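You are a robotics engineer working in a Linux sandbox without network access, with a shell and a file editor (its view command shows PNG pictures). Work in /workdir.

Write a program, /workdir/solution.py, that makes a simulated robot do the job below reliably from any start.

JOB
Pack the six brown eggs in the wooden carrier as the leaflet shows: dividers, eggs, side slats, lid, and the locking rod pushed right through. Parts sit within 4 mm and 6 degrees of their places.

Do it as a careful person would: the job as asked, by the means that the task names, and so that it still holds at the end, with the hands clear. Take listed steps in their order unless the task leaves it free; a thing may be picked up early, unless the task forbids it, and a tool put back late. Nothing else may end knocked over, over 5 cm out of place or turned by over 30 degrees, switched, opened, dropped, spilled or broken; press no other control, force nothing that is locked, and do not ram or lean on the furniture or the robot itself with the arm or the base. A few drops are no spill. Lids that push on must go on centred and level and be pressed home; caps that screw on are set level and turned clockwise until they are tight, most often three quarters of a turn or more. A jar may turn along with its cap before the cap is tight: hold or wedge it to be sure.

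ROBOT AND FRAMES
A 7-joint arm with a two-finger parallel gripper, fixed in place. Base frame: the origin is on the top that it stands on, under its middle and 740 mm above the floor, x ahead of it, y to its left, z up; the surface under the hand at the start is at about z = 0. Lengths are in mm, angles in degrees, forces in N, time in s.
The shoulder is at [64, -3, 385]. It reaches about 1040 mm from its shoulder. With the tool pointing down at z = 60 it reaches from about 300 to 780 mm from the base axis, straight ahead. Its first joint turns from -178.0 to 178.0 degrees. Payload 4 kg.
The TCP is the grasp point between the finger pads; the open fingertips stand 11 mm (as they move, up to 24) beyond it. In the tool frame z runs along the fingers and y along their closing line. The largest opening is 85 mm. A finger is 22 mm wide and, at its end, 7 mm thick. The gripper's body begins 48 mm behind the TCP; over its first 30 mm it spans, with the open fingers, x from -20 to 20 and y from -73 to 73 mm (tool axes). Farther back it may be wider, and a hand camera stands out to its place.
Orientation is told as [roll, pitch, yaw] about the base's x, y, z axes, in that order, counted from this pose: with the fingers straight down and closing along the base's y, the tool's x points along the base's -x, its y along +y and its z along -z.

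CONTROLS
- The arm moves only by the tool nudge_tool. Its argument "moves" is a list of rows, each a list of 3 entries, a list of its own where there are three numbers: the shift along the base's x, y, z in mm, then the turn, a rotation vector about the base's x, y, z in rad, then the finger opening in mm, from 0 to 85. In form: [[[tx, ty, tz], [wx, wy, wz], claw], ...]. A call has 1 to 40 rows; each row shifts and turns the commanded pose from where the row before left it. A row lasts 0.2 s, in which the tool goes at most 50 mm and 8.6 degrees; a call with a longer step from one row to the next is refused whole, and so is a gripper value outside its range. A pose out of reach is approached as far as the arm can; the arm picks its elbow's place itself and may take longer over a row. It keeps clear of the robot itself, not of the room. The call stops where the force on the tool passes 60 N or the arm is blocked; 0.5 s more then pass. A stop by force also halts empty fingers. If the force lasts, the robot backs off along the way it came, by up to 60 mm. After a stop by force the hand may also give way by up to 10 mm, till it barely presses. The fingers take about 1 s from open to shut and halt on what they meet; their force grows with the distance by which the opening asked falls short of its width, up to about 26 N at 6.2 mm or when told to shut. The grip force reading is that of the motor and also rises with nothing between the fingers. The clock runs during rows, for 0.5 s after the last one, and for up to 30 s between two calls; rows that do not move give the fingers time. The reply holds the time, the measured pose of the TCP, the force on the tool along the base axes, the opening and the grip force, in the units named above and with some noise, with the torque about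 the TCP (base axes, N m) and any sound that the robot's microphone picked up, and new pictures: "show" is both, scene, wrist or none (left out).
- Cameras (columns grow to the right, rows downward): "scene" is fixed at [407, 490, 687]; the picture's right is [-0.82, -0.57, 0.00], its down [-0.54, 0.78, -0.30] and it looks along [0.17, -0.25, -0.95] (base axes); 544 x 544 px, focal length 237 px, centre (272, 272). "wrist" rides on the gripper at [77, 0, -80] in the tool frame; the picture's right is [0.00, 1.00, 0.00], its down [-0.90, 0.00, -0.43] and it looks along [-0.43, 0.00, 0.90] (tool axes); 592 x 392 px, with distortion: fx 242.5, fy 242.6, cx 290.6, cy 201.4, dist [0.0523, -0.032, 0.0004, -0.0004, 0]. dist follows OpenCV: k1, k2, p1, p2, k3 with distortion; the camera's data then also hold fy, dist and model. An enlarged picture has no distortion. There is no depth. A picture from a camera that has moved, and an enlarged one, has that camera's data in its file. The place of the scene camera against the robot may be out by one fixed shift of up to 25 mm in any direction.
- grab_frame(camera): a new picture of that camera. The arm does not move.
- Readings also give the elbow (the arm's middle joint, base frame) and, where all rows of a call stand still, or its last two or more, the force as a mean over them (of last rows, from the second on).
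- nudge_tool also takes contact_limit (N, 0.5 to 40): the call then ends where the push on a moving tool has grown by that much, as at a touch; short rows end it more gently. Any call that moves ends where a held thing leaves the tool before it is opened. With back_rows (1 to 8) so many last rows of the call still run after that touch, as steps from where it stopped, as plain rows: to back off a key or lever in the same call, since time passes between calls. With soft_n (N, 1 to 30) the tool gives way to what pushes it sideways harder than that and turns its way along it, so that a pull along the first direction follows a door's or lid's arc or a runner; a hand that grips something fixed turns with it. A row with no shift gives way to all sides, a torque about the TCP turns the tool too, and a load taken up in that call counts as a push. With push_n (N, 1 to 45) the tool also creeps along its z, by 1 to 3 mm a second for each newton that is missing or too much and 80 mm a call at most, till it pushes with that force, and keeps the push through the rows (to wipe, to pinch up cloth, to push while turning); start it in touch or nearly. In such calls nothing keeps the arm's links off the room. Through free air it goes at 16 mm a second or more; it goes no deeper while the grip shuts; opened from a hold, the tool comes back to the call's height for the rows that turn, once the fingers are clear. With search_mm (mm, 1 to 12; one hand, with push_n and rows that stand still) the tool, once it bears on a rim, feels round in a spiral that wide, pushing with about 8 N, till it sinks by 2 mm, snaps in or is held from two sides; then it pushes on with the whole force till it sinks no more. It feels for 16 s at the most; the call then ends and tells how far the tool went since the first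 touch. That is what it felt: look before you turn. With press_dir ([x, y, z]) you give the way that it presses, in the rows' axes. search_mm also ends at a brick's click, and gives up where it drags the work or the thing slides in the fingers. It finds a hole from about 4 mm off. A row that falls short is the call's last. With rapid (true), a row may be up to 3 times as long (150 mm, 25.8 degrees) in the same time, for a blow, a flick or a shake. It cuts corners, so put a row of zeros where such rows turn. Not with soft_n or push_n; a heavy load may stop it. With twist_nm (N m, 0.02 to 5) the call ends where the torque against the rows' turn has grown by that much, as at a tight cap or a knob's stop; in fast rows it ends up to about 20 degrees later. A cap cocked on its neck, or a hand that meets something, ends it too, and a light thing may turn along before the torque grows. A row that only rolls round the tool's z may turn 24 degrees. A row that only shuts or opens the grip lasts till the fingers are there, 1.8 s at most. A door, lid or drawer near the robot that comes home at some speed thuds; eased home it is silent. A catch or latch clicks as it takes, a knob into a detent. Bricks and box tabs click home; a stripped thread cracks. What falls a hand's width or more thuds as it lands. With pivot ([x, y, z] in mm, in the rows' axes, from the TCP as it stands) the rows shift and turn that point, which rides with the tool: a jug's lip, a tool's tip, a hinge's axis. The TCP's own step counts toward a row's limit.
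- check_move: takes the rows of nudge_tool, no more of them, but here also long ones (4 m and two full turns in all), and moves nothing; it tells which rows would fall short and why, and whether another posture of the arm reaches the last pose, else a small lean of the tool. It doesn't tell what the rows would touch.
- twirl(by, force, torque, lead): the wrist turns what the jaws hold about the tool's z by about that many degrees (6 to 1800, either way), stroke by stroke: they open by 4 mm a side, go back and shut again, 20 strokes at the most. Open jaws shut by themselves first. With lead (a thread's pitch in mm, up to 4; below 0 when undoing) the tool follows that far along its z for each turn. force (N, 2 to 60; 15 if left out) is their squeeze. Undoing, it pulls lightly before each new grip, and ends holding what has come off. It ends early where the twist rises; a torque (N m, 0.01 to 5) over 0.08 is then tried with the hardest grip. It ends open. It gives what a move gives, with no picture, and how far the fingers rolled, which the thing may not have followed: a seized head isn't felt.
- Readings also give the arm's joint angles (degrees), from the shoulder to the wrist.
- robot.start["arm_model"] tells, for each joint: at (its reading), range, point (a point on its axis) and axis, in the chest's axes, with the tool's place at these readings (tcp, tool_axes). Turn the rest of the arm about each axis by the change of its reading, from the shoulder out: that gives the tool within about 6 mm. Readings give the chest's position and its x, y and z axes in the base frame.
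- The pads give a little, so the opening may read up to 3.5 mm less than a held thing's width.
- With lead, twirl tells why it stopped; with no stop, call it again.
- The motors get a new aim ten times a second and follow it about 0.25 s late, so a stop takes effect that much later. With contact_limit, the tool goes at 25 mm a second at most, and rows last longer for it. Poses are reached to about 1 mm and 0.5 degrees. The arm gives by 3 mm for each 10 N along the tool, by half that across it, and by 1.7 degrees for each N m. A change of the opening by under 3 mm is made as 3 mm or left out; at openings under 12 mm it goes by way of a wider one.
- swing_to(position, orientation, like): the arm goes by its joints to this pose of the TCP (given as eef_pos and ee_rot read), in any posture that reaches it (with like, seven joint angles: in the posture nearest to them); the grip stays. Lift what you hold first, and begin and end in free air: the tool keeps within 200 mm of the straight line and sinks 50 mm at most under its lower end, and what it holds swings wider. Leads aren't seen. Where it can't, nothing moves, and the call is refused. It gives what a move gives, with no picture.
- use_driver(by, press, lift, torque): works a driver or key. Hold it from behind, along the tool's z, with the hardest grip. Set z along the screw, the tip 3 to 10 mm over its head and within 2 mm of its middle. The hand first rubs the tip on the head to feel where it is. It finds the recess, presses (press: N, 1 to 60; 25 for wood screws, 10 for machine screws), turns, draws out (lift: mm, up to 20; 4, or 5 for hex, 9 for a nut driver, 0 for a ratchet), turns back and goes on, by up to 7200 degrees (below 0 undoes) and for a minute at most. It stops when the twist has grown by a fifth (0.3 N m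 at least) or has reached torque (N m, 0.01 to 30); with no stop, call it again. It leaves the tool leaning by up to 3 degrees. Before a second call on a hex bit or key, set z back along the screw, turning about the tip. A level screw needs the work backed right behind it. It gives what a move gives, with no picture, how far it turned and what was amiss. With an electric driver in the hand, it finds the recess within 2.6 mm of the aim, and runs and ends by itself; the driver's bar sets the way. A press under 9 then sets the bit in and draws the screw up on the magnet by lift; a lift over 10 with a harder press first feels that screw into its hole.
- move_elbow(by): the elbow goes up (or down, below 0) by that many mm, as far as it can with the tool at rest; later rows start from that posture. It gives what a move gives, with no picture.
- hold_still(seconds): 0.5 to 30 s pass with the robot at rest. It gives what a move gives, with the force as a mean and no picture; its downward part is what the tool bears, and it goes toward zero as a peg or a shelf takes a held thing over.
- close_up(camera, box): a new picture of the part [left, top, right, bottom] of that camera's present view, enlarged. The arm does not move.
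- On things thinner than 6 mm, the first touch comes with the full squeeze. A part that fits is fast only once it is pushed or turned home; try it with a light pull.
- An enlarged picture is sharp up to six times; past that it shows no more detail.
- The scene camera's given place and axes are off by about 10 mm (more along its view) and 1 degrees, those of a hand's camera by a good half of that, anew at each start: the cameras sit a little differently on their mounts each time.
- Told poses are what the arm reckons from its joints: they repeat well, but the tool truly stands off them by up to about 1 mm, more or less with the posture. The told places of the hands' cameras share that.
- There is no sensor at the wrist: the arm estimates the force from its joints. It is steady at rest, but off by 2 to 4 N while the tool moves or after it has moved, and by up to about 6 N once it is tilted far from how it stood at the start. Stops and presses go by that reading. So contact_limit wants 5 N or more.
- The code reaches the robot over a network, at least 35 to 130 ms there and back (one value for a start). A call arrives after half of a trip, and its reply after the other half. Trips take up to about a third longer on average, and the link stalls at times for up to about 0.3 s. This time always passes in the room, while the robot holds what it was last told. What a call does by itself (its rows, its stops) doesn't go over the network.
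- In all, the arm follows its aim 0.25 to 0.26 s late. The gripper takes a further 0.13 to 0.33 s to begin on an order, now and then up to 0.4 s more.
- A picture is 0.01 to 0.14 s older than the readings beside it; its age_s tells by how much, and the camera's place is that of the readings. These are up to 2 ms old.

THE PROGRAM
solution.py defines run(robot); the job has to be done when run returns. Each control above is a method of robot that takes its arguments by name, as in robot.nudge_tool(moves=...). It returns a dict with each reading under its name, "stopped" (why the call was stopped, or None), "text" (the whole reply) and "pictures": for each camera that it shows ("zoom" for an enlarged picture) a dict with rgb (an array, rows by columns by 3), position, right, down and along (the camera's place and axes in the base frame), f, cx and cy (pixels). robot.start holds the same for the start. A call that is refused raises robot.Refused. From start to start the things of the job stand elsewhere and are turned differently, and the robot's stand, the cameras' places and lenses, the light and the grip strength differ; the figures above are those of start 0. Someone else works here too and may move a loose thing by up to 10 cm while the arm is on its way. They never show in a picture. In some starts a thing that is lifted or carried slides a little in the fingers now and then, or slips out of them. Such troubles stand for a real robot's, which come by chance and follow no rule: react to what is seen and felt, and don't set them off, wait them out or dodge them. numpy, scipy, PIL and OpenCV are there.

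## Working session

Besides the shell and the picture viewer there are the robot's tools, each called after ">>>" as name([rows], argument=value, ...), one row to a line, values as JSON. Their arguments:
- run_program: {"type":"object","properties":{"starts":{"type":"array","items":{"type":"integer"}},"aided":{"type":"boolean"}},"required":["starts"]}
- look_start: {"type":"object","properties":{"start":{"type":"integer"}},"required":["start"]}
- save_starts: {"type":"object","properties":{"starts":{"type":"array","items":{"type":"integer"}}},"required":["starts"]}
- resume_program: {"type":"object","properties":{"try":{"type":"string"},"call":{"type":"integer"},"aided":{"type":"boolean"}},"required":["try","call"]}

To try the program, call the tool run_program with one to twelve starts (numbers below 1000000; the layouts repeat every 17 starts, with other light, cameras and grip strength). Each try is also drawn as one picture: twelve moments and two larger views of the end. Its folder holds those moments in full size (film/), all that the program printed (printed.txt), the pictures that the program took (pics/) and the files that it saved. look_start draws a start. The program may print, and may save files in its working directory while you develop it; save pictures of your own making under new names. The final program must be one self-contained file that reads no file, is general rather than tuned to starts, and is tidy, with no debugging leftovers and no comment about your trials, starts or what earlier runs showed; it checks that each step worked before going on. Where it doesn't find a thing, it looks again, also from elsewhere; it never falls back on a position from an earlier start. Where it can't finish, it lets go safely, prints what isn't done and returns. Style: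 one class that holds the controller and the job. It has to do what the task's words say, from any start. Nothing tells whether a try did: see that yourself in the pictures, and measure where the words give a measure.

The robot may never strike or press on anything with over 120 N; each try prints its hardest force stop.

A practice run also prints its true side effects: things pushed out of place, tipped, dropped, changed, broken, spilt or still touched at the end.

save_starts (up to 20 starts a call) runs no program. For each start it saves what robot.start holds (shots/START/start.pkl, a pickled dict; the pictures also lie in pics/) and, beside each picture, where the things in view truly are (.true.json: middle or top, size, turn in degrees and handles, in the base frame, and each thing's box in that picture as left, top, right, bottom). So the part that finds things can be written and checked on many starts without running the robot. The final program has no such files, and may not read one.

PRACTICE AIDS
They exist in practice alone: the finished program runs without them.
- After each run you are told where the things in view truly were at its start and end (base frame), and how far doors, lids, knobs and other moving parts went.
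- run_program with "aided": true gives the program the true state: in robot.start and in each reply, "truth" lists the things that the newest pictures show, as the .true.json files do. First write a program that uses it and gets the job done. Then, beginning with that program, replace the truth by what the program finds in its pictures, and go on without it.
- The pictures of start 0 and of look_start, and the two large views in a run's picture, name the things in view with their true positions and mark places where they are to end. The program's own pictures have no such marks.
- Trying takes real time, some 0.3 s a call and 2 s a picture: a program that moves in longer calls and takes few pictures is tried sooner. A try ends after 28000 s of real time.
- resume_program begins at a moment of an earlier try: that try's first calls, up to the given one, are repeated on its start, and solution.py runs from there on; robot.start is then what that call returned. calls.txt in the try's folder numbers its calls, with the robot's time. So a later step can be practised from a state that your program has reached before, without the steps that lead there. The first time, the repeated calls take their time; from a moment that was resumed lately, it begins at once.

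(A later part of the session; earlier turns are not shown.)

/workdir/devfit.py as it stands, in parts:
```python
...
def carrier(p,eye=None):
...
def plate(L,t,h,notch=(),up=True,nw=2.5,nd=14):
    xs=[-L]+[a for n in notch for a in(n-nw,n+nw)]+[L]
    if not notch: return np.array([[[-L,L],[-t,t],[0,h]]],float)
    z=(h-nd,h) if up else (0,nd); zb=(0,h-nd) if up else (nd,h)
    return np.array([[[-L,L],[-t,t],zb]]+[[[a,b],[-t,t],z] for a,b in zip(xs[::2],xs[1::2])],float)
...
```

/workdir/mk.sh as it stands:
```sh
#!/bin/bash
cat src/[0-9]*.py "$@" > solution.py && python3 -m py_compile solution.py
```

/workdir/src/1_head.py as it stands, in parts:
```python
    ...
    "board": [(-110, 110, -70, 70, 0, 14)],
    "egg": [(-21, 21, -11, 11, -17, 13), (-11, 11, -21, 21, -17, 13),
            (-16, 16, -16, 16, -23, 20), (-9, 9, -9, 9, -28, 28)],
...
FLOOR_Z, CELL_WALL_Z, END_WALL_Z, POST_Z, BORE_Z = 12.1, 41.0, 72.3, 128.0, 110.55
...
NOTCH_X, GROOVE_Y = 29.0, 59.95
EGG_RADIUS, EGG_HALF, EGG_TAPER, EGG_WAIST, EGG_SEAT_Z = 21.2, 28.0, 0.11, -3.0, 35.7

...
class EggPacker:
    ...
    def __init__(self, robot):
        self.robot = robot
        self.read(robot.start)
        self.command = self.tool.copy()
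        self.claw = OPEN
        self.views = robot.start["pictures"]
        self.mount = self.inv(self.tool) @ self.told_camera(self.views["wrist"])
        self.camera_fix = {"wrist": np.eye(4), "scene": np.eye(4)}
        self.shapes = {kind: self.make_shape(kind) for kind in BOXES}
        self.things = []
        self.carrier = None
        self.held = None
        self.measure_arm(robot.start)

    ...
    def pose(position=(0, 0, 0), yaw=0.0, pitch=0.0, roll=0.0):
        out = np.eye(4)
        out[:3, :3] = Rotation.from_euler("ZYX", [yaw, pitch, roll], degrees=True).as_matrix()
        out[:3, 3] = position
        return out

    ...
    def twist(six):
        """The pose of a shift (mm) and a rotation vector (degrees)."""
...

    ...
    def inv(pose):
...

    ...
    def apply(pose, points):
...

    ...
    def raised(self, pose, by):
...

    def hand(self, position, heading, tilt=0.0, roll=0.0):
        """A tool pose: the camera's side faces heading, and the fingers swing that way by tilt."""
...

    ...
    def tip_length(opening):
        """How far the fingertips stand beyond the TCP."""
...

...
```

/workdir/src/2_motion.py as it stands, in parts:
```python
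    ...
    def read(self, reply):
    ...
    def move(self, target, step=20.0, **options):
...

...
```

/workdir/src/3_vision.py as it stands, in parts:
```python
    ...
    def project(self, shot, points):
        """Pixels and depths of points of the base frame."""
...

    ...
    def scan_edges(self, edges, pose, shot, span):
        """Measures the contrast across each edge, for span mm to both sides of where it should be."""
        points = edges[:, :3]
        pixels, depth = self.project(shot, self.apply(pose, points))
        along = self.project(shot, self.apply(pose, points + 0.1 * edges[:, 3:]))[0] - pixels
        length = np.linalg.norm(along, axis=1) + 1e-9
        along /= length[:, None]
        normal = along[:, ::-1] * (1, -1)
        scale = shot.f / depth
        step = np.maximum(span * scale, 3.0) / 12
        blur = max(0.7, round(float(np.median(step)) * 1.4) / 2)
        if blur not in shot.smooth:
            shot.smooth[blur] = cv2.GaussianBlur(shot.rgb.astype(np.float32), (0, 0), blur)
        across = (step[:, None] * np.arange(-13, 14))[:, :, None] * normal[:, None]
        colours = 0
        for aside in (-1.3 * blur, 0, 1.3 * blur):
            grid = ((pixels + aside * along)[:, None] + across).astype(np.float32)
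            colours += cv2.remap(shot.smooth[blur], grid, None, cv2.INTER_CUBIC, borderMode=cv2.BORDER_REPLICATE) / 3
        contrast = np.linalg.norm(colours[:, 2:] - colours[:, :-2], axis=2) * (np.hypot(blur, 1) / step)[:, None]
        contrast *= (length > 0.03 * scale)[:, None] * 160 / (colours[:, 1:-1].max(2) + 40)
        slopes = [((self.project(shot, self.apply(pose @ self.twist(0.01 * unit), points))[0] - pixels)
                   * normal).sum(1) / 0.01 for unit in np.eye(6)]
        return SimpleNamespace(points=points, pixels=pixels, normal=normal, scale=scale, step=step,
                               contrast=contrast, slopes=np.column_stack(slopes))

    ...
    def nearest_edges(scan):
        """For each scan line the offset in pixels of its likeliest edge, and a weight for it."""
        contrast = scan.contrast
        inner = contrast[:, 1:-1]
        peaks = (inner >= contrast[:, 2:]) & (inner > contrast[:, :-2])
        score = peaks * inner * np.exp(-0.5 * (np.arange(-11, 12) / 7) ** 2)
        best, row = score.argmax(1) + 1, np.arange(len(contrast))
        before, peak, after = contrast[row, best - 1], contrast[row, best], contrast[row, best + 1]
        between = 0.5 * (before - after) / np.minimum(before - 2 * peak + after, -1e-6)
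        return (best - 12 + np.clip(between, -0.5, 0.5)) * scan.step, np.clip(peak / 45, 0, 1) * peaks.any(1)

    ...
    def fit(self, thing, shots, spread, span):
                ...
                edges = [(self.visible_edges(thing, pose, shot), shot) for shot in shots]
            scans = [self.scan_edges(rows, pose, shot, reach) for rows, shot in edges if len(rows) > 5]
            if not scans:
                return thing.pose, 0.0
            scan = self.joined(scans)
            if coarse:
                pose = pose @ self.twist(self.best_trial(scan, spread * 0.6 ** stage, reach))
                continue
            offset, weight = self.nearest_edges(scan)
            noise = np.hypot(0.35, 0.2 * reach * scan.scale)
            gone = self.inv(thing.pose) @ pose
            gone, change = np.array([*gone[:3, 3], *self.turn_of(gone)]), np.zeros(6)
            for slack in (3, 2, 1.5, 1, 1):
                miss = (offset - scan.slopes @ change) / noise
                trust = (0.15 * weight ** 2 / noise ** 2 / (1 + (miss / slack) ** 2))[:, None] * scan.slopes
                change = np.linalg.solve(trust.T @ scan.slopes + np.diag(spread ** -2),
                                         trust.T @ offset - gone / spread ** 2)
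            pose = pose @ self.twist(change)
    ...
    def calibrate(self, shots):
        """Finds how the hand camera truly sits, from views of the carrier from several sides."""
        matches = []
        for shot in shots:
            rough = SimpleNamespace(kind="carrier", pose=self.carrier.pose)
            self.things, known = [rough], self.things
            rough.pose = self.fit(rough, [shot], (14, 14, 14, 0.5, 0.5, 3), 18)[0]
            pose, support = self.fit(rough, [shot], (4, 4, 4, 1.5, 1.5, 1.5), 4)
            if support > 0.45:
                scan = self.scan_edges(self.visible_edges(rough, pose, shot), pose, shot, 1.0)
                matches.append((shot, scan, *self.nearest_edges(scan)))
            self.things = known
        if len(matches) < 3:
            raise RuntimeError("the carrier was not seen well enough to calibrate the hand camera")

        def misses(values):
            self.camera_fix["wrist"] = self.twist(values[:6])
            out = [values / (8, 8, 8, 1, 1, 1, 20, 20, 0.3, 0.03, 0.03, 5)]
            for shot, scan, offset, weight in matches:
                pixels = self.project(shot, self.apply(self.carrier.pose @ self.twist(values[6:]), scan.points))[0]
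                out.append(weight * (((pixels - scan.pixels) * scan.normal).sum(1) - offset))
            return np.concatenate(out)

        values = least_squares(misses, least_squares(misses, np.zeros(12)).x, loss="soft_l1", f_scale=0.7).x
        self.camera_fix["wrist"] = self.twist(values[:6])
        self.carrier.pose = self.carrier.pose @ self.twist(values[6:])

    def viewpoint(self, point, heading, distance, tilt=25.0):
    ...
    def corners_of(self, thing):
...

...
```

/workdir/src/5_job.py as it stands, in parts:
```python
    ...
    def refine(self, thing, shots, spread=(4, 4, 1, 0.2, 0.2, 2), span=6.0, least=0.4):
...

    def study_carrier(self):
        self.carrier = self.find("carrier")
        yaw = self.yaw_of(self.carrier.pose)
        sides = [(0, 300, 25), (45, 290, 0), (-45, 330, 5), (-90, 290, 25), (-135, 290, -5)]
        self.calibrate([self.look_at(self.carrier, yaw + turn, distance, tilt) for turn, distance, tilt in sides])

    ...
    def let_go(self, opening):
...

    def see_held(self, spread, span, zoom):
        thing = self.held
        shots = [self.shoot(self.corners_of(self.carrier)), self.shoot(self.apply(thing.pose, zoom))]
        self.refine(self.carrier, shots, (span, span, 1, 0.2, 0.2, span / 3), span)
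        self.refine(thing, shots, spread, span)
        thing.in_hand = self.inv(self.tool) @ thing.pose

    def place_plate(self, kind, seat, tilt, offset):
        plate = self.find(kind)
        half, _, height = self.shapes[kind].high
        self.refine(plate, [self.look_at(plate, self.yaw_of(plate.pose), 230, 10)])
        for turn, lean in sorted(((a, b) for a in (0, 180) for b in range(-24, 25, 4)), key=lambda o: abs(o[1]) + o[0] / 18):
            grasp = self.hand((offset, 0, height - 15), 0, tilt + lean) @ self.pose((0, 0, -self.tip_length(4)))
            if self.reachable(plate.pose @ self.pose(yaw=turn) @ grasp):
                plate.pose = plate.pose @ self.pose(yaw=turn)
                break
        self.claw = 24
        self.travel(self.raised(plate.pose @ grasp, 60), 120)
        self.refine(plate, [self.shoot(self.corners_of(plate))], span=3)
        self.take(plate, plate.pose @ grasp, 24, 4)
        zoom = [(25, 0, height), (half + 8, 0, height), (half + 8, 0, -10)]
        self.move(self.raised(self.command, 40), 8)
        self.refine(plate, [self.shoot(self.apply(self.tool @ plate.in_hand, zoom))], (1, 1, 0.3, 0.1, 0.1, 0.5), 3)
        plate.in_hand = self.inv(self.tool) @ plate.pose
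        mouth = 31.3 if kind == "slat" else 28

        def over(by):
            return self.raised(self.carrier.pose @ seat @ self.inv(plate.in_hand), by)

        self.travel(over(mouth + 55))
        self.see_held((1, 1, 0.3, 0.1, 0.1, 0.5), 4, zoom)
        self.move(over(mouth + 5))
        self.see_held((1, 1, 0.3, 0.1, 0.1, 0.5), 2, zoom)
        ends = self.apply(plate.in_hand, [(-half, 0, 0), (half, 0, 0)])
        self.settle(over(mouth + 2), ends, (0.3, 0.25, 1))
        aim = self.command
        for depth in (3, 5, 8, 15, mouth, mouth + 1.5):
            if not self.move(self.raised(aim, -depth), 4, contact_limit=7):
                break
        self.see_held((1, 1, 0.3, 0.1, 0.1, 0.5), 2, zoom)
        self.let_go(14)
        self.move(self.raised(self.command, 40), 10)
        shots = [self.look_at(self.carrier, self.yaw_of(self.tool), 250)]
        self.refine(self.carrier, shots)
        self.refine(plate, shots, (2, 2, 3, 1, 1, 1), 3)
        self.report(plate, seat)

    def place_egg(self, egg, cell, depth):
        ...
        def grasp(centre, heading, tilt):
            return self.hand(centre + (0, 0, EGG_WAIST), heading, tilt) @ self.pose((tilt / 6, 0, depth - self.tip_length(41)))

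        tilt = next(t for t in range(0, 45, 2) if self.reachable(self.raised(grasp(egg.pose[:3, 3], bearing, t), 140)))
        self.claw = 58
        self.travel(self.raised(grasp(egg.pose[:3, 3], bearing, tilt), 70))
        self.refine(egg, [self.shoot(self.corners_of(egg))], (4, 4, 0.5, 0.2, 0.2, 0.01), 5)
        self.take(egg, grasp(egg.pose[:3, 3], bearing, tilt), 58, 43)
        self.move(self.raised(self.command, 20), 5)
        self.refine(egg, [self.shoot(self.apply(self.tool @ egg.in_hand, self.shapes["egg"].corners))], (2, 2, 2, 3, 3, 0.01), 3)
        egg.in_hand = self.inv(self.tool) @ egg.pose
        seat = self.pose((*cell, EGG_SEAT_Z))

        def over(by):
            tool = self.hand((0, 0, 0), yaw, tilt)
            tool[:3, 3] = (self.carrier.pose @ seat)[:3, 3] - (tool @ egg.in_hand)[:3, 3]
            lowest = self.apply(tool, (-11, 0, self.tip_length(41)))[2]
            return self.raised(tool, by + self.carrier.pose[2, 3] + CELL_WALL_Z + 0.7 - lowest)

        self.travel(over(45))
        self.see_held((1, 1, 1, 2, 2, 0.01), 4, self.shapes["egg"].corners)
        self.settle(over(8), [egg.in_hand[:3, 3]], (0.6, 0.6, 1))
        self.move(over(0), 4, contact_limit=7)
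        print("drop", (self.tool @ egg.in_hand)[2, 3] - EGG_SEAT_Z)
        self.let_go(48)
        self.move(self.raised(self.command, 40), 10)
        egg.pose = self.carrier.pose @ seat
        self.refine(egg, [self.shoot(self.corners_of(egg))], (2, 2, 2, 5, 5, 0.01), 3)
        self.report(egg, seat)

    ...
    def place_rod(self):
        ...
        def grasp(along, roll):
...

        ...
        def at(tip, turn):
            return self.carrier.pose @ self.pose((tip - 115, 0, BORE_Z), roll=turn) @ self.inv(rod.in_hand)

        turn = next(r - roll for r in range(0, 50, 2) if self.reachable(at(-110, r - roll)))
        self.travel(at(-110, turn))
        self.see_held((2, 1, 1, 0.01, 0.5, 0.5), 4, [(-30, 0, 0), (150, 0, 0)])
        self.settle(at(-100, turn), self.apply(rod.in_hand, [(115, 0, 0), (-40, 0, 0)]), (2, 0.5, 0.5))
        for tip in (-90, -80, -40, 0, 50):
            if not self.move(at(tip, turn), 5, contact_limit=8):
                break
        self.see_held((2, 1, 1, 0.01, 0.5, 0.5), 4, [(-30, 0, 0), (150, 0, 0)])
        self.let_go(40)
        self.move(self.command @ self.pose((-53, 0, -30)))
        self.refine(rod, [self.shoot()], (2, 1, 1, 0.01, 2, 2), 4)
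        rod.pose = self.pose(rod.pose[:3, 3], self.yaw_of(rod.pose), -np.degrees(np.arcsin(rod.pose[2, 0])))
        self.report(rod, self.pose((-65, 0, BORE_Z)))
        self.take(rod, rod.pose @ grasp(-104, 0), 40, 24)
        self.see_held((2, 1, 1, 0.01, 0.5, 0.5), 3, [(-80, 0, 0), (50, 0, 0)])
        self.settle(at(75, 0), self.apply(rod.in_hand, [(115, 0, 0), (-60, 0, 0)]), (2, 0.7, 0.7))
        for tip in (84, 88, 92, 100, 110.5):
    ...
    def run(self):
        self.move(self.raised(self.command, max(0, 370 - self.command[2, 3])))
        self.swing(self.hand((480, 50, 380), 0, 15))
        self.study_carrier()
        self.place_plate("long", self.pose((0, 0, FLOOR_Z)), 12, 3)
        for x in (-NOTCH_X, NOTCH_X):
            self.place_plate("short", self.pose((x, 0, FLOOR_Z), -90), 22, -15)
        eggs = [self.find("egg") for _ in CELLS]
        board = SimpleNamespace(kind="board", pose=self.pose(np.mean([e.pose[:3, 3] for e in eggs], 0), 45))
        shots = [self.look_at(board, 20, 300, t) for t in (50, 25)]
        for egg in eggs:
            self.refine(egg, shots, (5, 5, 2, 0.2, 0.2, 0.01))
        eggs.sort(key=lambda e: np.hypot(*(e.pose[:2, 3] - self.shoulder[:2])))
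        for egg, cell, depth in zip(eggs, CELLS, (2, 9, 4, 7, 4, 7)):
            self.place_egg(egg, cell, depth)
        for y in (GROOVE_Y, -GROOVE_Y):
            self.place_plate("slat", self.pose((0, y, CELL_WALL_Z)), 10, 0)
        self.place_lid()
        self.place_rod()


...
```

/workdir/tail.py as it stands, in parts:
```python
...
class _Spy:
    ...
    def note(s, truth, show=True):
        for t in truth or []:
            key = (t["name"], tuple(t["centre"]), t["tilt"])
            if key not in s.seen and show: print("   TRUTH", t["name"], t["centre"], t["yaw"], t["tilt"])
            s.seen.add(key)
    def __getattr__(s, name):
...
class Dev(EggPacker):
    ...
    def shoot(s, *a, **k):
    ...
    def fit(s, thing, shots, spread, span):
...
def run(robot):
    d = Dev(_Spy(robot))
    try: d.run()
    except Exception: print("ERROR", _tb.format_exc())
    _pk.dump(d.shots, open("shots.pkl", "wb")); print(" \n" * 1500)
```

```bash
cd /workdir && cat > ed.py <<'E'
def sub(f,*pairs):
    s=open(f).read()
    for a,b in zip(pairs[::2],pairs[1::2]):
        assert s.count(a)==1,(s.count(a),a)
        s=s.replace(a,b)
    open(f,'w').write(s)
E
python3 - <<'E'
from ed import sub
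sub('src/1_head.py','21.2, 28.0, 0.11, -3.0, 35.7','20.8, 28.0, 0.11, -3.0, 34.7',
'''        self.shapes =''','''        self.bloom = 0.7
        self.shapes =''',
'[(-21, 21, -11, 11, -17, 13), (-11, 11, -21, 21, -17, 13),','[(-20.8, 20.8, -11, 11, -17, 13), (-11, 11, -20.8, 20.8, -17, 13),')
sub('src/3_vision.py',
'''                               contrast=contrast, slopes=np.column_stack(slopes))''','''                               contrast=contrast, light=colours.sum(2), slopes=np.column_stack(slopes))''',
'''        """For each scan line the offset in pixels of its likeliest edge, and a weight for it."""''',
'''        """For each scan line its likeliest edge: offset in pixels, weight, and how far the light falls there.

        Blur makes the bright side of an edge look larger, in proportion to that fall.
        """''',
'''        return (best - 12 + np.clip(between, -0.5, 0.5)) * scan.step, np.clip(peak / 45, 0, 1) * peaks.any(1)''',
'''        aside = np.ceil(2 / scan.step).astype(int)
        near, far = (scan.light[row, np.clip(best + 1 + side * aside, 0, 26)] for side in (-1, 1))
        offset = (best - 12 + np.clip(between, -0.5, 0.5)) * scan.step
        return offset, np.clip(peak / 45, 0, 1) * peaks.any(1), (near - far) / (near + far + 5)''',
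'''            offset, weight = self.nearest_edges(scan)
''','''            offset, weight, fall = self.nearest_edges(scan)
            offset -= self.bloom * fall
''',
'''            out = [values / (8, 8, 8, 1, 1, 1, 20, 20, 0.3, 0.03, 0.03, 5)]
            for shot, scan, offset, weight in matches:
                pixels = self.project(shot, self.apply(self.carrier.pose @ self.twist(values[6:]), scan.points))[0]
                out.append(weight * (((pixels - scan.pixels) * scan.normal).sum(1) - offset))
''','''            out = [values / (8, 8, 8, 1, 1, 1, 20, 20, 0.3, 0.03, 0.03, 5, 1)]
            for shot, scan, offset, weight, fall in matches:
                pixels = self.project(shot, self.apply(self.carrier.pose @ self.twist(values[6:12]), scan.points))[0]
                miss = ((pixels - scan.pixels) * scan.normal).sum(1) - offset + values[12] * fall
                out.append(weight * miss / np.hypot(0.3, 0.15 * scan.scale))
''',
'''np.zeros(12)).x, loss="soft_l1", f_scale=0.7).x''','''np.zeros(13)).x, loss="soft_l1").x''',
'''        self.carrier.pose = self.carrier.pose @ self.twist(values[6:])
''','''        self.carrier.pose = self.carrier.pose @ self.twist(values[6:12])
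        self.bloom = values[12]
''')
sub('src/5_job.py',
'[(0, 300, 25), (45, 290, 0), (-45, 330, 5), (-90, 290, 25), (-135, 290, -5)]','[(-45, 330, 5), (-135, 260, -5), (-90, 190, 25), (45, 260, 0), (0, 210, 15)]',
'''            grasp = self.hand((offset, 0, height - 15), 0, tilt + lean) @ self.pose((0, 0, -self.tip_length(4)))
''','''            grasp = self.hand((offset, 0, height - 15), 0, tilt + lean) @ self.pose((0, 0, -self.tip_length(4)))
            if kind == "slat":
                grasp[0, 3] += half - (grasp @ self.mount @ self.camera_fix["wrist"])[0, 3]
''',
'''        self.move(self.raised(self.command, 40), 8)
        self.refine(plate, [self.shoot(self.apply(self.tool @ plate.in_hand, zoom))], (1, 1, 0.3, 0.1, 0.1, 0.5), 3)
        plate.in_hand = self.inv(self.tool) @ plate.pose
''','''        plate.in_hand = self.twist([0, 0, 0, *np.degrees(np.cross(plate.in_hand[:3, 1], (0, -1, 0)))]) @ plate.in_hand
        self.move(self.raised(self.command, 40), 8)
        firm = (1, 1, 0.05, 0.02, 0.02, 0.5)
        self.refine(plate, [self.shoot(self.apply(self.tool @ plate.in_hand, zoom))], firm, 3)
        plate.in_hand = self.inv(self.tool) @ plate.pose
''',
'''        self.see_held((1, 1, 0.3, 0.1, 0.1, 0.5), 4, zoom)
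        self.move(over(mouth + 5))
        self.see_held((1, 1, 0.3, 0.1, 0.1, 0.5), 2, zoom)
''','''        self.see_held(firm, 4, zoom)
        self.move(over(mouth + 5))
        self.see_held(firm, 2, zoom)
''',
'''        for depth in (3, 5, 8, 15, mouth, mouth + 1.5):
            if not self.move(self.raised(aim, -depth), 4, contact_limit=7):
                break
        self.see_held((1, 1, 0.3, 0.1, 0.1, 0.5), 2, zoom)
''','''        for depth in (0, 8, mouth + 1.5):
            if not self.move(self.raised(aim, -depth), 4, contact_limit=7):
                raise RuntimeError("blocked")
            self.fit(plate, [self.shoot(self.apply(self.tool @ plate.in_hand, zoom))], (1, 1, 0.05, 0.02, 5, 0.5), 2)
''',
'self.place_plate("slat", self.pose((0, y, CELL_WALL_Z)), 10, 0)','self.place_plate("slat", self.pose((0, y, CELL_WALL_Z)), 0, 0)',
'(2, 9, 4, 7, 4, 7)','(-9.5, -9.5, -9.5, -9.5, -9.5, -9.5)',
'''        self.refine(self.carrier, shots, (span, span, 1, 0.2, 0.2, span / 3), span)
        self.refine(thing, shots, spread, span)
''','''        if not self.refine(self.carrier, shots, (span, span, 1, 0.2, 0.2, span / 3), span):
            raise RuntimeError("carrier lost")
        if not self.refine(thing, shots, spread, span):
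            raise RuntimeError("held lost")
''',
'''        self.refine(plate, [self.shoot(self.corners_of(plate))], span=3)
''','''        if not self.refine(plate, [self.shoot(self.corners_of(plate))], span=3):
            raise RuntimeError("plate lost")
''',
'''        self.refine(egg, [self.shoot(self.apply(self.tool @ egg.in_hand, self.shapes["egg"].corners))], (2, 2, 2, 3, 3, 0.01), 3)''',
'''        self.refine(egg, [self.shoot(self.apply(self.tool @ egg.in_hand, self.shapes["egg"].corners))], (2, 2, 2, 1, 1, 0.01), 3)''',
'''            return self.raised(tool, by + self.carrier.pose[2, 3] + CELL_WALL_Z + 0.7 - lowest)''','''            return self.raised(tool, by + max(0, self.carrier.pose[2, 3] + CELL_WALL_Z + 0.5 - lowest))''',
'(0.6, 0.6, 1))\n        self.move(over(0)','(0.4, 0.4, 1))\n        self.move(over(0)',
'self.let_go(48)','self.let_go(45)',
'''            if not self.move(at(tip, turn), 5, contact_limit=8):
                break''','''            if not self.move(at(tip, turn), 5, contact_limit=8):
                raise RuntimeError("rod blocked")
            if tip == -80:
                self.see_held((2, 1, 1, 0.01, 0.5, 0.5), 3, [(-30, 0, 0), (150, 0, 0)])''')
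sub('tail.py','''    except Exception: print("ERROR", _tb.format_exc())
''','''    except Exception:
        print("ERROR", _tb.format_exc().replace("\\n", " | ")[-330:]); d.robot.grab_frame(camera="scene"); d.shoot()
''','''key = (t["name"], tuple(t["centre"]), t["tilt"])
            if key not in s.seen and show: print("   TRUTH", t["name"], t["centre"], t["yaw"], t["tilt"])
            s.seen.add(key)''','''key = (t["name"], *t["centre"], t["tilt"])
            if not any(o[0] == key[0] and np.abs(np.subtract(o[1:], key[1:])).max() < 2 for o in s.seen):
                s.seen.add(key)
                if show: print("   TRUTH", t["name"], [int(c) for c in t["centre"]], t["yaw"], t["tilt"])''')
E
./mk.sh tail.py
```

```text
(no output)
```

>>> run_program(starts=[1,2,4,5,6,7], aided=true)

```text
start 1: the program ran to its end; ended at 108 s after 74 calls; force stops 0; side effects: carrier cross1 is still touched; picture: runs/007_start1/film.png
truly, at the start (base frame, mm): egg carrier middle [451.0, 47.0, 64.0], turned 51.0 degrees; long divider middle [326.0, -171.0, 24.0], turned 49.0 degrees; short divider middle [387.0, -223.0, 24.0], turned 49.0 degrees; side slat middle [296.0, -145.0, 26.0], turned 49.0 degrees; short divider middle [356.0, -197.0, 24.0], turned 49.0 degrees; side slat middle [265.0, -119.0, 26.0], turned 49.0 degrees; brown egg middle [648.0, 182.0, 37.0], turned 31.0 degrees; brown egg middle [712.0, 222.0, 37.0], turned 31.0 degrees; brown egg middle [776.0, 261.0, 37.0], turned 31.0 degrees; brown egg middle [687.0, 119.0, 37.0], turned 31.0 degrees; brown egg middle [751.0, 158.0, 37.0], turned 31.0 degrees; brown egg middle [815.0, 197.0, 37.0], turned 31.0 degrees; carrier lid middle [628.0, 348.0, 15.0], turned 45.0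 degrees; locking rod middle [252.0, 22.0, 28.0], turned -48.0 degrees; carrier leaflet middle [300.0, 288.0, 133.0], turned 46.0 degrees
truly, at the end (base frame, mm): egg carrier middle [451.0, 46.0, 64.0], turned 51.0 degrees; long divider middle [451.0, 47.0, 26.0], turned 51.0 degrees; short divider middle [432.0, 25.0, 26.0], turned -39.0 degrees; side slat middle [295.0, -145.0, 26.0], turned 49.0 degrees; short divider middle [356.0, -197.0, 24.0], turned 49.0 degrees; side slat middle [265.0, -119.0, 26.0], turned 49.0 degrees; brown egg middle [648.0, 182.0, 37.0], turned 31.0 degrees; brown egg middle [712.0, 222.0, 37.0], turned 31.0 degrees; brown egg middle [776.0, 261.0, 37.0], turned 31.0 degrees; brown egg middle [687.0, 119.0, 37.0], turned 31.0 degrees; brown egg middle [751.0, 158.0, 37.0], turned 31.0 degrees; brown egg middle [815.0, 197.0, 37.0], turned 31.0 degrees; carrier lid middle [628.0, 348.0, 15.0], turned 45.0 degrees; locking rod middle [252.0, 22.0, 28.0], turned -48.0 degrees; rod rest middle [251.0, 21.0, 15.0], turned 42.0 degrees; slotted board middle [326.0, -171.0, 9.0], turned 49.0 degrees

start 2: the program ran to its end; ended at 117 s after 81 calls; force stops 0; side effects: carrier cross1 is still touched; picture: runs/007_start2/film.png
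truly, at the start (base frame, mm): egg carrier middle [503.0, 100.0, 64.0], turned 40.0 degrees; long divider middle [360.0, -98.0, 24.0], turned 71.0 degrees; short divider middle [435.0, -125.0, 24.0], turned 71.0 degrees; side slat middle [322.0, -85.0, 26.0], turned 71.0 degrees; short divider middle [398.0, -112.0, 24.0], turned 71.0 degrees; side slat middle [284.0, -72.0, 26.0], turned 71.0 degrees; brown egg middle [679.0, 211.0, 37.0], turned 42.0 degrees; brown egg middle [735.0, 261.0, 37.0], turned 42.0 degrees; brown egg middle [791.0, 311.0, 37.0], turned 42.0 degrees; brown egg middle [729.0, 155.0, 37.0], turned 42.0 degrees; brown egg middle [785.0, 205.0, 37.0], turned 42.0 degrees; brown egg middle [841.0, 255.0, 37.0], turned 42.0 degrees; carrier lid middle [603.0, 317.0, 15.0], turned 44.0 degrees; locking rod middle [208.0, 0.0, 28.0], turned -42.0 degrees; carrier leaflet middle [307.0, 294.0, 133.0], turned 45.0 degrees; egg board middle [760.0, 233.0, 7.0], turned 42.0 degrees
truly, at the end (base frame, mm): egg carrier middle [504.0, 100.0, 64.0], turned 40.0 degrees; long divider middle [503.0, 100.0, 26.0], turned 40.0 degrees; short divider middle [482.0, 81.0, 26.0], turned -50.0 degrees; side slat middle [322.0, -85.0, 26.0], turned 71.0 degrees; short divider middle [398.0, -112.0, 24.0], turned 71.0 degrees; side slat middle [284.0, -72.0, 26.0], turned 71.0 degrees; brown egg middle [679.0, 211.0, 37.0], turned 42.0 degrees; brown egg middle [735.0, 261.0, 37.0], turned 42.0 degrees; brown egg middle [791.0, 311.0, 37.0], turned 42.0 degrees; brown egg middle [729.0, 155.0, 37.0], turned 42.0 degrees; brown egg middle [785.0, 205.0, 37.0], turned 42.0 degrees; brown egg middle [841.0, 255.0, 37.0], turned 42.0 degrees; carrier lid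 middle [603.0, 317.0, 15.0], turned 44.0 degrees; locking rod middle [208.0, 0.0, 28.0], turned -42.0 degrees; slotted board middle [360.0, -98.0, 9.0], turned 71.0 degrees; carrier leaflet middle [307.0, 294.0, 133.0], turned 45.0 degrees

start 4: the program ran to its end; ended at 189 s after 129 calls; force stops 0; side effects: carrier egg1 is still touched; picture: runs/007_start4/film.png
truly, at the start (base frame, mm): egg carrier middle [483.0, 117.0, 64.0], turned 29.0 degrees; long divider middle [341.0, -148.0, 24.0], turned 71.0 degrees; short divider middle [417.0, -174.0, 24.0], turned 71.0 degrees; side slat middle [303.0, -136.0, 26.0], turned 71.0 degrees; short divider middle [379.0, -161.0, 24.0], turned 71.0 degrees; side slat middle [265.0, -123.0, 26.0], turned 71.0 degrees; brown egg middle [680.0, 197.0, 37.0], turned 46.0 degrees; brown egg middle [732.0, 251.0, 37.0], turned 46.0 degrees; brown egg middle [785.0, 305.0, 37.0], turned 46.0 degrees; brown egg middle [733.0, 145.0, 37.0], turned 46.0 degrees; brown egg middle [786.0, 199.0, 37.0], turned 46.0 degrees; brown egg middle [838.0, 252.0, 37.0], turned 46.0 degrees; carrier lid middle [634.0, 424.0, 15.0], turned 24.0 degrees; locking rod middle [200.0, -55.0, 28.0], turned -48.0 degrees; carrier leaflet middle [279.0, 254.0, 133.0], turned 51.0 degrees
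truly, at the end (base frame, mm):

start 5: the program ran to its end; ended at 187 s after 122 calls; force stops 0; side effects: carrier egg1 is still touched; picture: runs/007_start5/film.png
truly, at the start (base frame, mm): egg carrier middle [447.0, 58.0, 64.0], turned 17.0 degrees; long divider middle [297.0, -185.0, 24.0], turned 47.0 degrees; short divider middle [355.0, -240.0, 24.0], turned 47.0 degrees; side slat middle [267.0, -158.0, 26.0], turned 47.0 degrees; short divider middle [326.0, -213.0, 24.0], turned 47.0 degrees; side slat middle [238.0, -131.0, 26.0], turned 47.0 degrees; brown egg middle [637.0, 171.0, 37.0], turned 35.0 degrees; brown egg middle [698.0, 214.0, 37.0], turned 35.0 degrees; brown egg middle [759.0, 258.0, 37.0], turned 35.0 degrees; brown egg middle [680.0, 110.0, 37.0], turned 35.0 degrees; brown egg middle [741.0, 153.0, 37.0], turned 35.0 degrees; brown egg middle [802.0, 196.0, 37.0], turned 35.0 degrees; carrier lid middle [613.0, 348.0, 15.0], turned 42.0 degrees; locking rod middle [186.0, -48.0, 28.0], turned -45.0 degrees; carrier leaflet middle [275.0, 283.0, 133.0], turned 46.0 degrees; rod rest middle [185.0, -48.0, 15.0], turned 45.0 degrees
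truly, at the end (base frame, mm):

start 6: the program ran to its end; ended at 78 s after 48 calls; force stops 0; side effects: carrier long is still touched; picture: runs/007_start6/film.png
truly, at the start (base frame, mm): egg carrier middle [486.0, 70.0, 64.0], turned 47.0 degrees; long divider middle [350.0, -117.0, 24.0], turned 25.0 degrees; short divider middle [384.0, -189.0, 24.0], turned 25.0 degrees; side slat middle [333.0, -81.0, 26.0], turned 25.0 degrees; short divider middle [367.0, -153.0, 24.0], turned 25.0 degrees; side slat middle [316.0, -45.0, 26.0], turned 25.0 degrees; brown egg middle [673.0, 204.0, 37.0], turned 47.0 degrees; brown egg middle [724.0, 259.0, 37.0], turned 47.0 degrees; brown egg middle [776.0, 314.0, 37.0], turned 47.0 degrees; brown egg middle [728.0, 153.0, 37.0], turned 47.0 degrees; brown egg middle [779.0, 208.0, 37.0], turned 47.0 degrees; brown egg middle [830.0, 262.0, 37.0], turned 47.0 degrees; carrier lid middle [563.0, 315.0, 15.0], turned 50.0 degrees; locking rod middle [237.0, 13.0, 28.0], turned -30.0 degrees; carrier leaflet middle [291.0, 348.0, 133.0], turned 44.0 degrees; egg board middle [751.0, 233.0, 7.0], turned 47.0 degrees
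truly, at the end (base frame, mm): egg carrier middle [485.0, 69.0, 64.0], turned 47.0 degrees; long divider middle [485.0, 69.0, 26.0], turned 47.0 degrees; short divider middle [384.0, -190.0, 24.0], turned 25.0 degrees; side slat middle [333.0, -81.0, 26.0], turned 25.0 degrees; short divider middle [367.0, -153.0, 24.0], turned 25.0 degrees; side slat middle [316.0, -45.0, 26.0], turned 25.0 degrees; brown egg middle [673.0, 204.0, 37.0], turned 47.0 degrees; brown egg middle [724.0, 259.0, 37.0], turned 47.0 degrees; brown egg middle [776.0, 314.0, 37.0], turned 47.0 degrees; brown egg middle [728.0, 153.0, 37.0], turned 47.0 degrees; brown egg middle [779.0, 208.0, 37.0], turned 47.0 degrees; brown egg middle [830.0, 262.0, 37.0], turned 47.0 degrees; carrier lid middle [563.0, 315.0, 15.0], turned 50.0 degrees; locking rod middle [237.0, 13.0, 28.0], turned -29.0 degrees; slotted board middle [350.0, -117.0, 9.0], turned 25.0 degrees; rod rest middle [236.0, 12.0, 15.0], turned 61.0 degrees

start 7: the program ran to its end; ended at 155 s after 108 calls; force stops 0; side effects: carrier cross2 is still touched; picture: runs/007_start7/film.png
truly, at the start (base frame, mm): egg carrier middle [493.0, 37.0, 64.0], turned 73.0 degrees; long divider middle [341.0, -185.0, 24.0], turned 50.0 degrees; short divider middle [403.0, -237.0, 24.0], turned 50.0 degrees; side slat middle [310.0, -160.0, 26.0], turned 50.0 degrees; short divider middle [372.0, -211.0, 24.0], turned 50.0 degrees; side slat middle [279.0, -134.0, 26.0], turned 50.0 degrees; brown egg middle [655.0, 153.0, 37.0], turned 50.0 degrees; brown egg middle [703.0, 211.0, 37.0], turned 50.0 degrees; brown egg middle [750.0, 268.0, 37.0], turned 50.0 degrees; brown egg middle [713.0, 105.0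, 37.0], turned 50.0 degrees; brown egg middle [761.0, 163.0, 37.0], turned 50.0 degrees; brown egg middle [808.0, 221.0, 37.0], turned 50.0 degrees; carrier lid middle [622.0, 341.0, 15.0], turned 43.0 degrees; locking rod middle [165.0, -91.0, 28.0], turned -44.0 degrees; slotted board middle [341.0, -185.0, 9.0], turned 50.0 degrees
truly, at the end (base frame, mm): egg carrier middle [493.0, 38.0, 64.0], turned 74.0 degrees; long divider middle [492.0, 37.0, 26.0], turned 74.0 degrees; short divider middle [484.0, 10.0, 26.0], turned -16.0 degrees; side slat middle [310.0, -159.0, 26.0], turned 50.0 degrees; short divider middle [501.0, 65.0, 39.0], turned -17.0 degrees; side slat middle [279.0, -133.0, 26.0], turned 50.0 degrees; brown egg middle [655.0, 153.0, 37.0], turned 50.0 degrees; brown egg middle [703.0, 211.0, 37.0], turned 50.0 degrees; brown egg middle [750.0, 268.0, 37.0], turned 50.0 degrees; brown egg middle [713.0, 105.0, 37.0], turned 50.0 degrees; brown egg middle [761.0, 163.0, 37.0], turned 50.0 degrees; brown egg middle [808.0, 221.0, 37.0], turned 50.0 degrees; carrier lid middle [622.0, 341.0, 15.0], turned 43.0 degrees; locking rod middle [165.0, -91.0, 28.0], turned -44.0 degrees; carrier leaflet middle [297.0, 287.0, 133.0], turned 45.0 degrees; egg board middle [731.0, 186.0, 7.0], turned 50.0 degrees
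```

```bash
cd /workdir && ls -la . src runs && wc -l src/* tail.py
```

```text
.:
total 156
drwxr-xr-x  9 agent agent  4096 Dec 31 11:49 .
drwxr-xr-x 22 root  root   4096 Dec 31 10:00 ..
drwxr-xr-x  2 agent agent  4096 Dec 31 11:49 __pycache__
-rw-r--r--  1 agent agent  1573 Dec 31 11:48 c1.py
-rw-r--r--  1 agent agent  2290 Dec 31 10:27 devbase.py
-rw-r--r--  1 agent agent  8911 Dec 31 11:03 devfit.py
-rw-r--r--  1 agent agent   647 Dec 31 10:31 dump.py
-rw-r--r--  1 agent agent   178 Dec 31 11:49 ed.py
-rw-r--r--  1 agent agent   591 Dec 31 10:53 f1.py
-rw-r--r--  1 agent agent  3003 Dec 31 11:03 f2.py
-rwxr-xr-x  1 agent agent   142 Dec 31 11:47 lg.sh
-rwxr-xr-x  1 agent agent    86 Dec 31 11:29 mk.sh
-rw-r--r--  1 agent agent   584 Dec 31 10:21 mont.py
-rw-r--r--  1 agent agent   851 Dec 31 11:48 off.py
drwxr-xr-x  2 agent agent  4096 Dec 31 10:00 pics
-rw-r--r--  1 agent agent  1610 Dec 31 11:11 q1.py
-rw-r--r--  1 agent agent  1016 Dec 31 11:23 q2.py
drwxr-xr-x 13 agent agent  4096 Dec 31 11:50 runs
drwxr-xr-x 19 agent agent  4096 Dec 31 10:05 shots
-rw-r--r--  1 agent agent  1160 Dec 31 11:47 show.py
-rw-r--r--  1 agent agent 44082 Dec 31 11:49 solution.py
drwxr-xr-x  2 agent agent  4096 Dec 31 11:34 src
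drwxr-xr-x  3 agent agent  4096 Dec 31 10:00 start0
-rw-r--r--  1 agent agent  1639 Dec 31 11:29 t1.py
-rw-r--r--  1 agent agent  3957 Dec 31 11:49 tail.py
drwxr-xr-x  2 agent agent  4096 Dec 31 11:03 tmp

runs:
total 52
drwxr-xr-x 13 agent agent 4096 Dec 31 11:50 .
drwxr-xr-x  9 agent agent 4096 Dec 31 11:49 ..
drwxr-xr-x  4 agent agent 4096 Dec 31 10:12 002_start3
drwxr-xr-x  4 agent agent 4096 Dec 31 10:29 003_start3
drwxr-xr-x  4 agent agent 4096 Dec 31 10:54 004_start3
drwxr-xr-x  4 agent agent 4096 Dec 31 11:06 005_start3
drwxr-xr-x  4 agent agent 4096 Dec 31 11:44 006_start3
drwxr-xr-x  4 agent agent 4096 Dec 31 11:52 007_start1
drwxr-xr-x  4 agent agent 4096 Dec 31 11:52 007_start2
drwxr-xr-x  4 agent agent 4096 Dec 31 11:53 007_start4
drwxr-xr-x  4 agent agent 4096 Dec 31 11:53 007_start5
drwxr-xr-x  4 agent agent 4096 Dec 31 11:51 007_start6
drwxr-xr-x  4 agent agent 4096 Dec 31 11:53 007_start7

src:
total 52
drwxr-xr-x 2 agent agent  4096 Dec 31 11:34 .
drwxr-xr-x 9 agent agent  4096 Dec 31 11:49 ..
-rw-r--r-- 1 agent agent 11284 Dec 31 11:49 1_head.py
-rw-r--r-- 1 agent agent  6493 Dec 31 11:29 2_motion.py
-rw-r--r-- 1 agent agent 11422 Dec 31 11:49 3_vision.py
-rw-r--r-- 1 agent agent 10926 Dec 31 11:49 5_job.py
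  239 src/1_head.py
  119 src/2_motion.py
  195 src/3_vision.py
  212 src/5_job.py
   58 tail.py
  823 total
```

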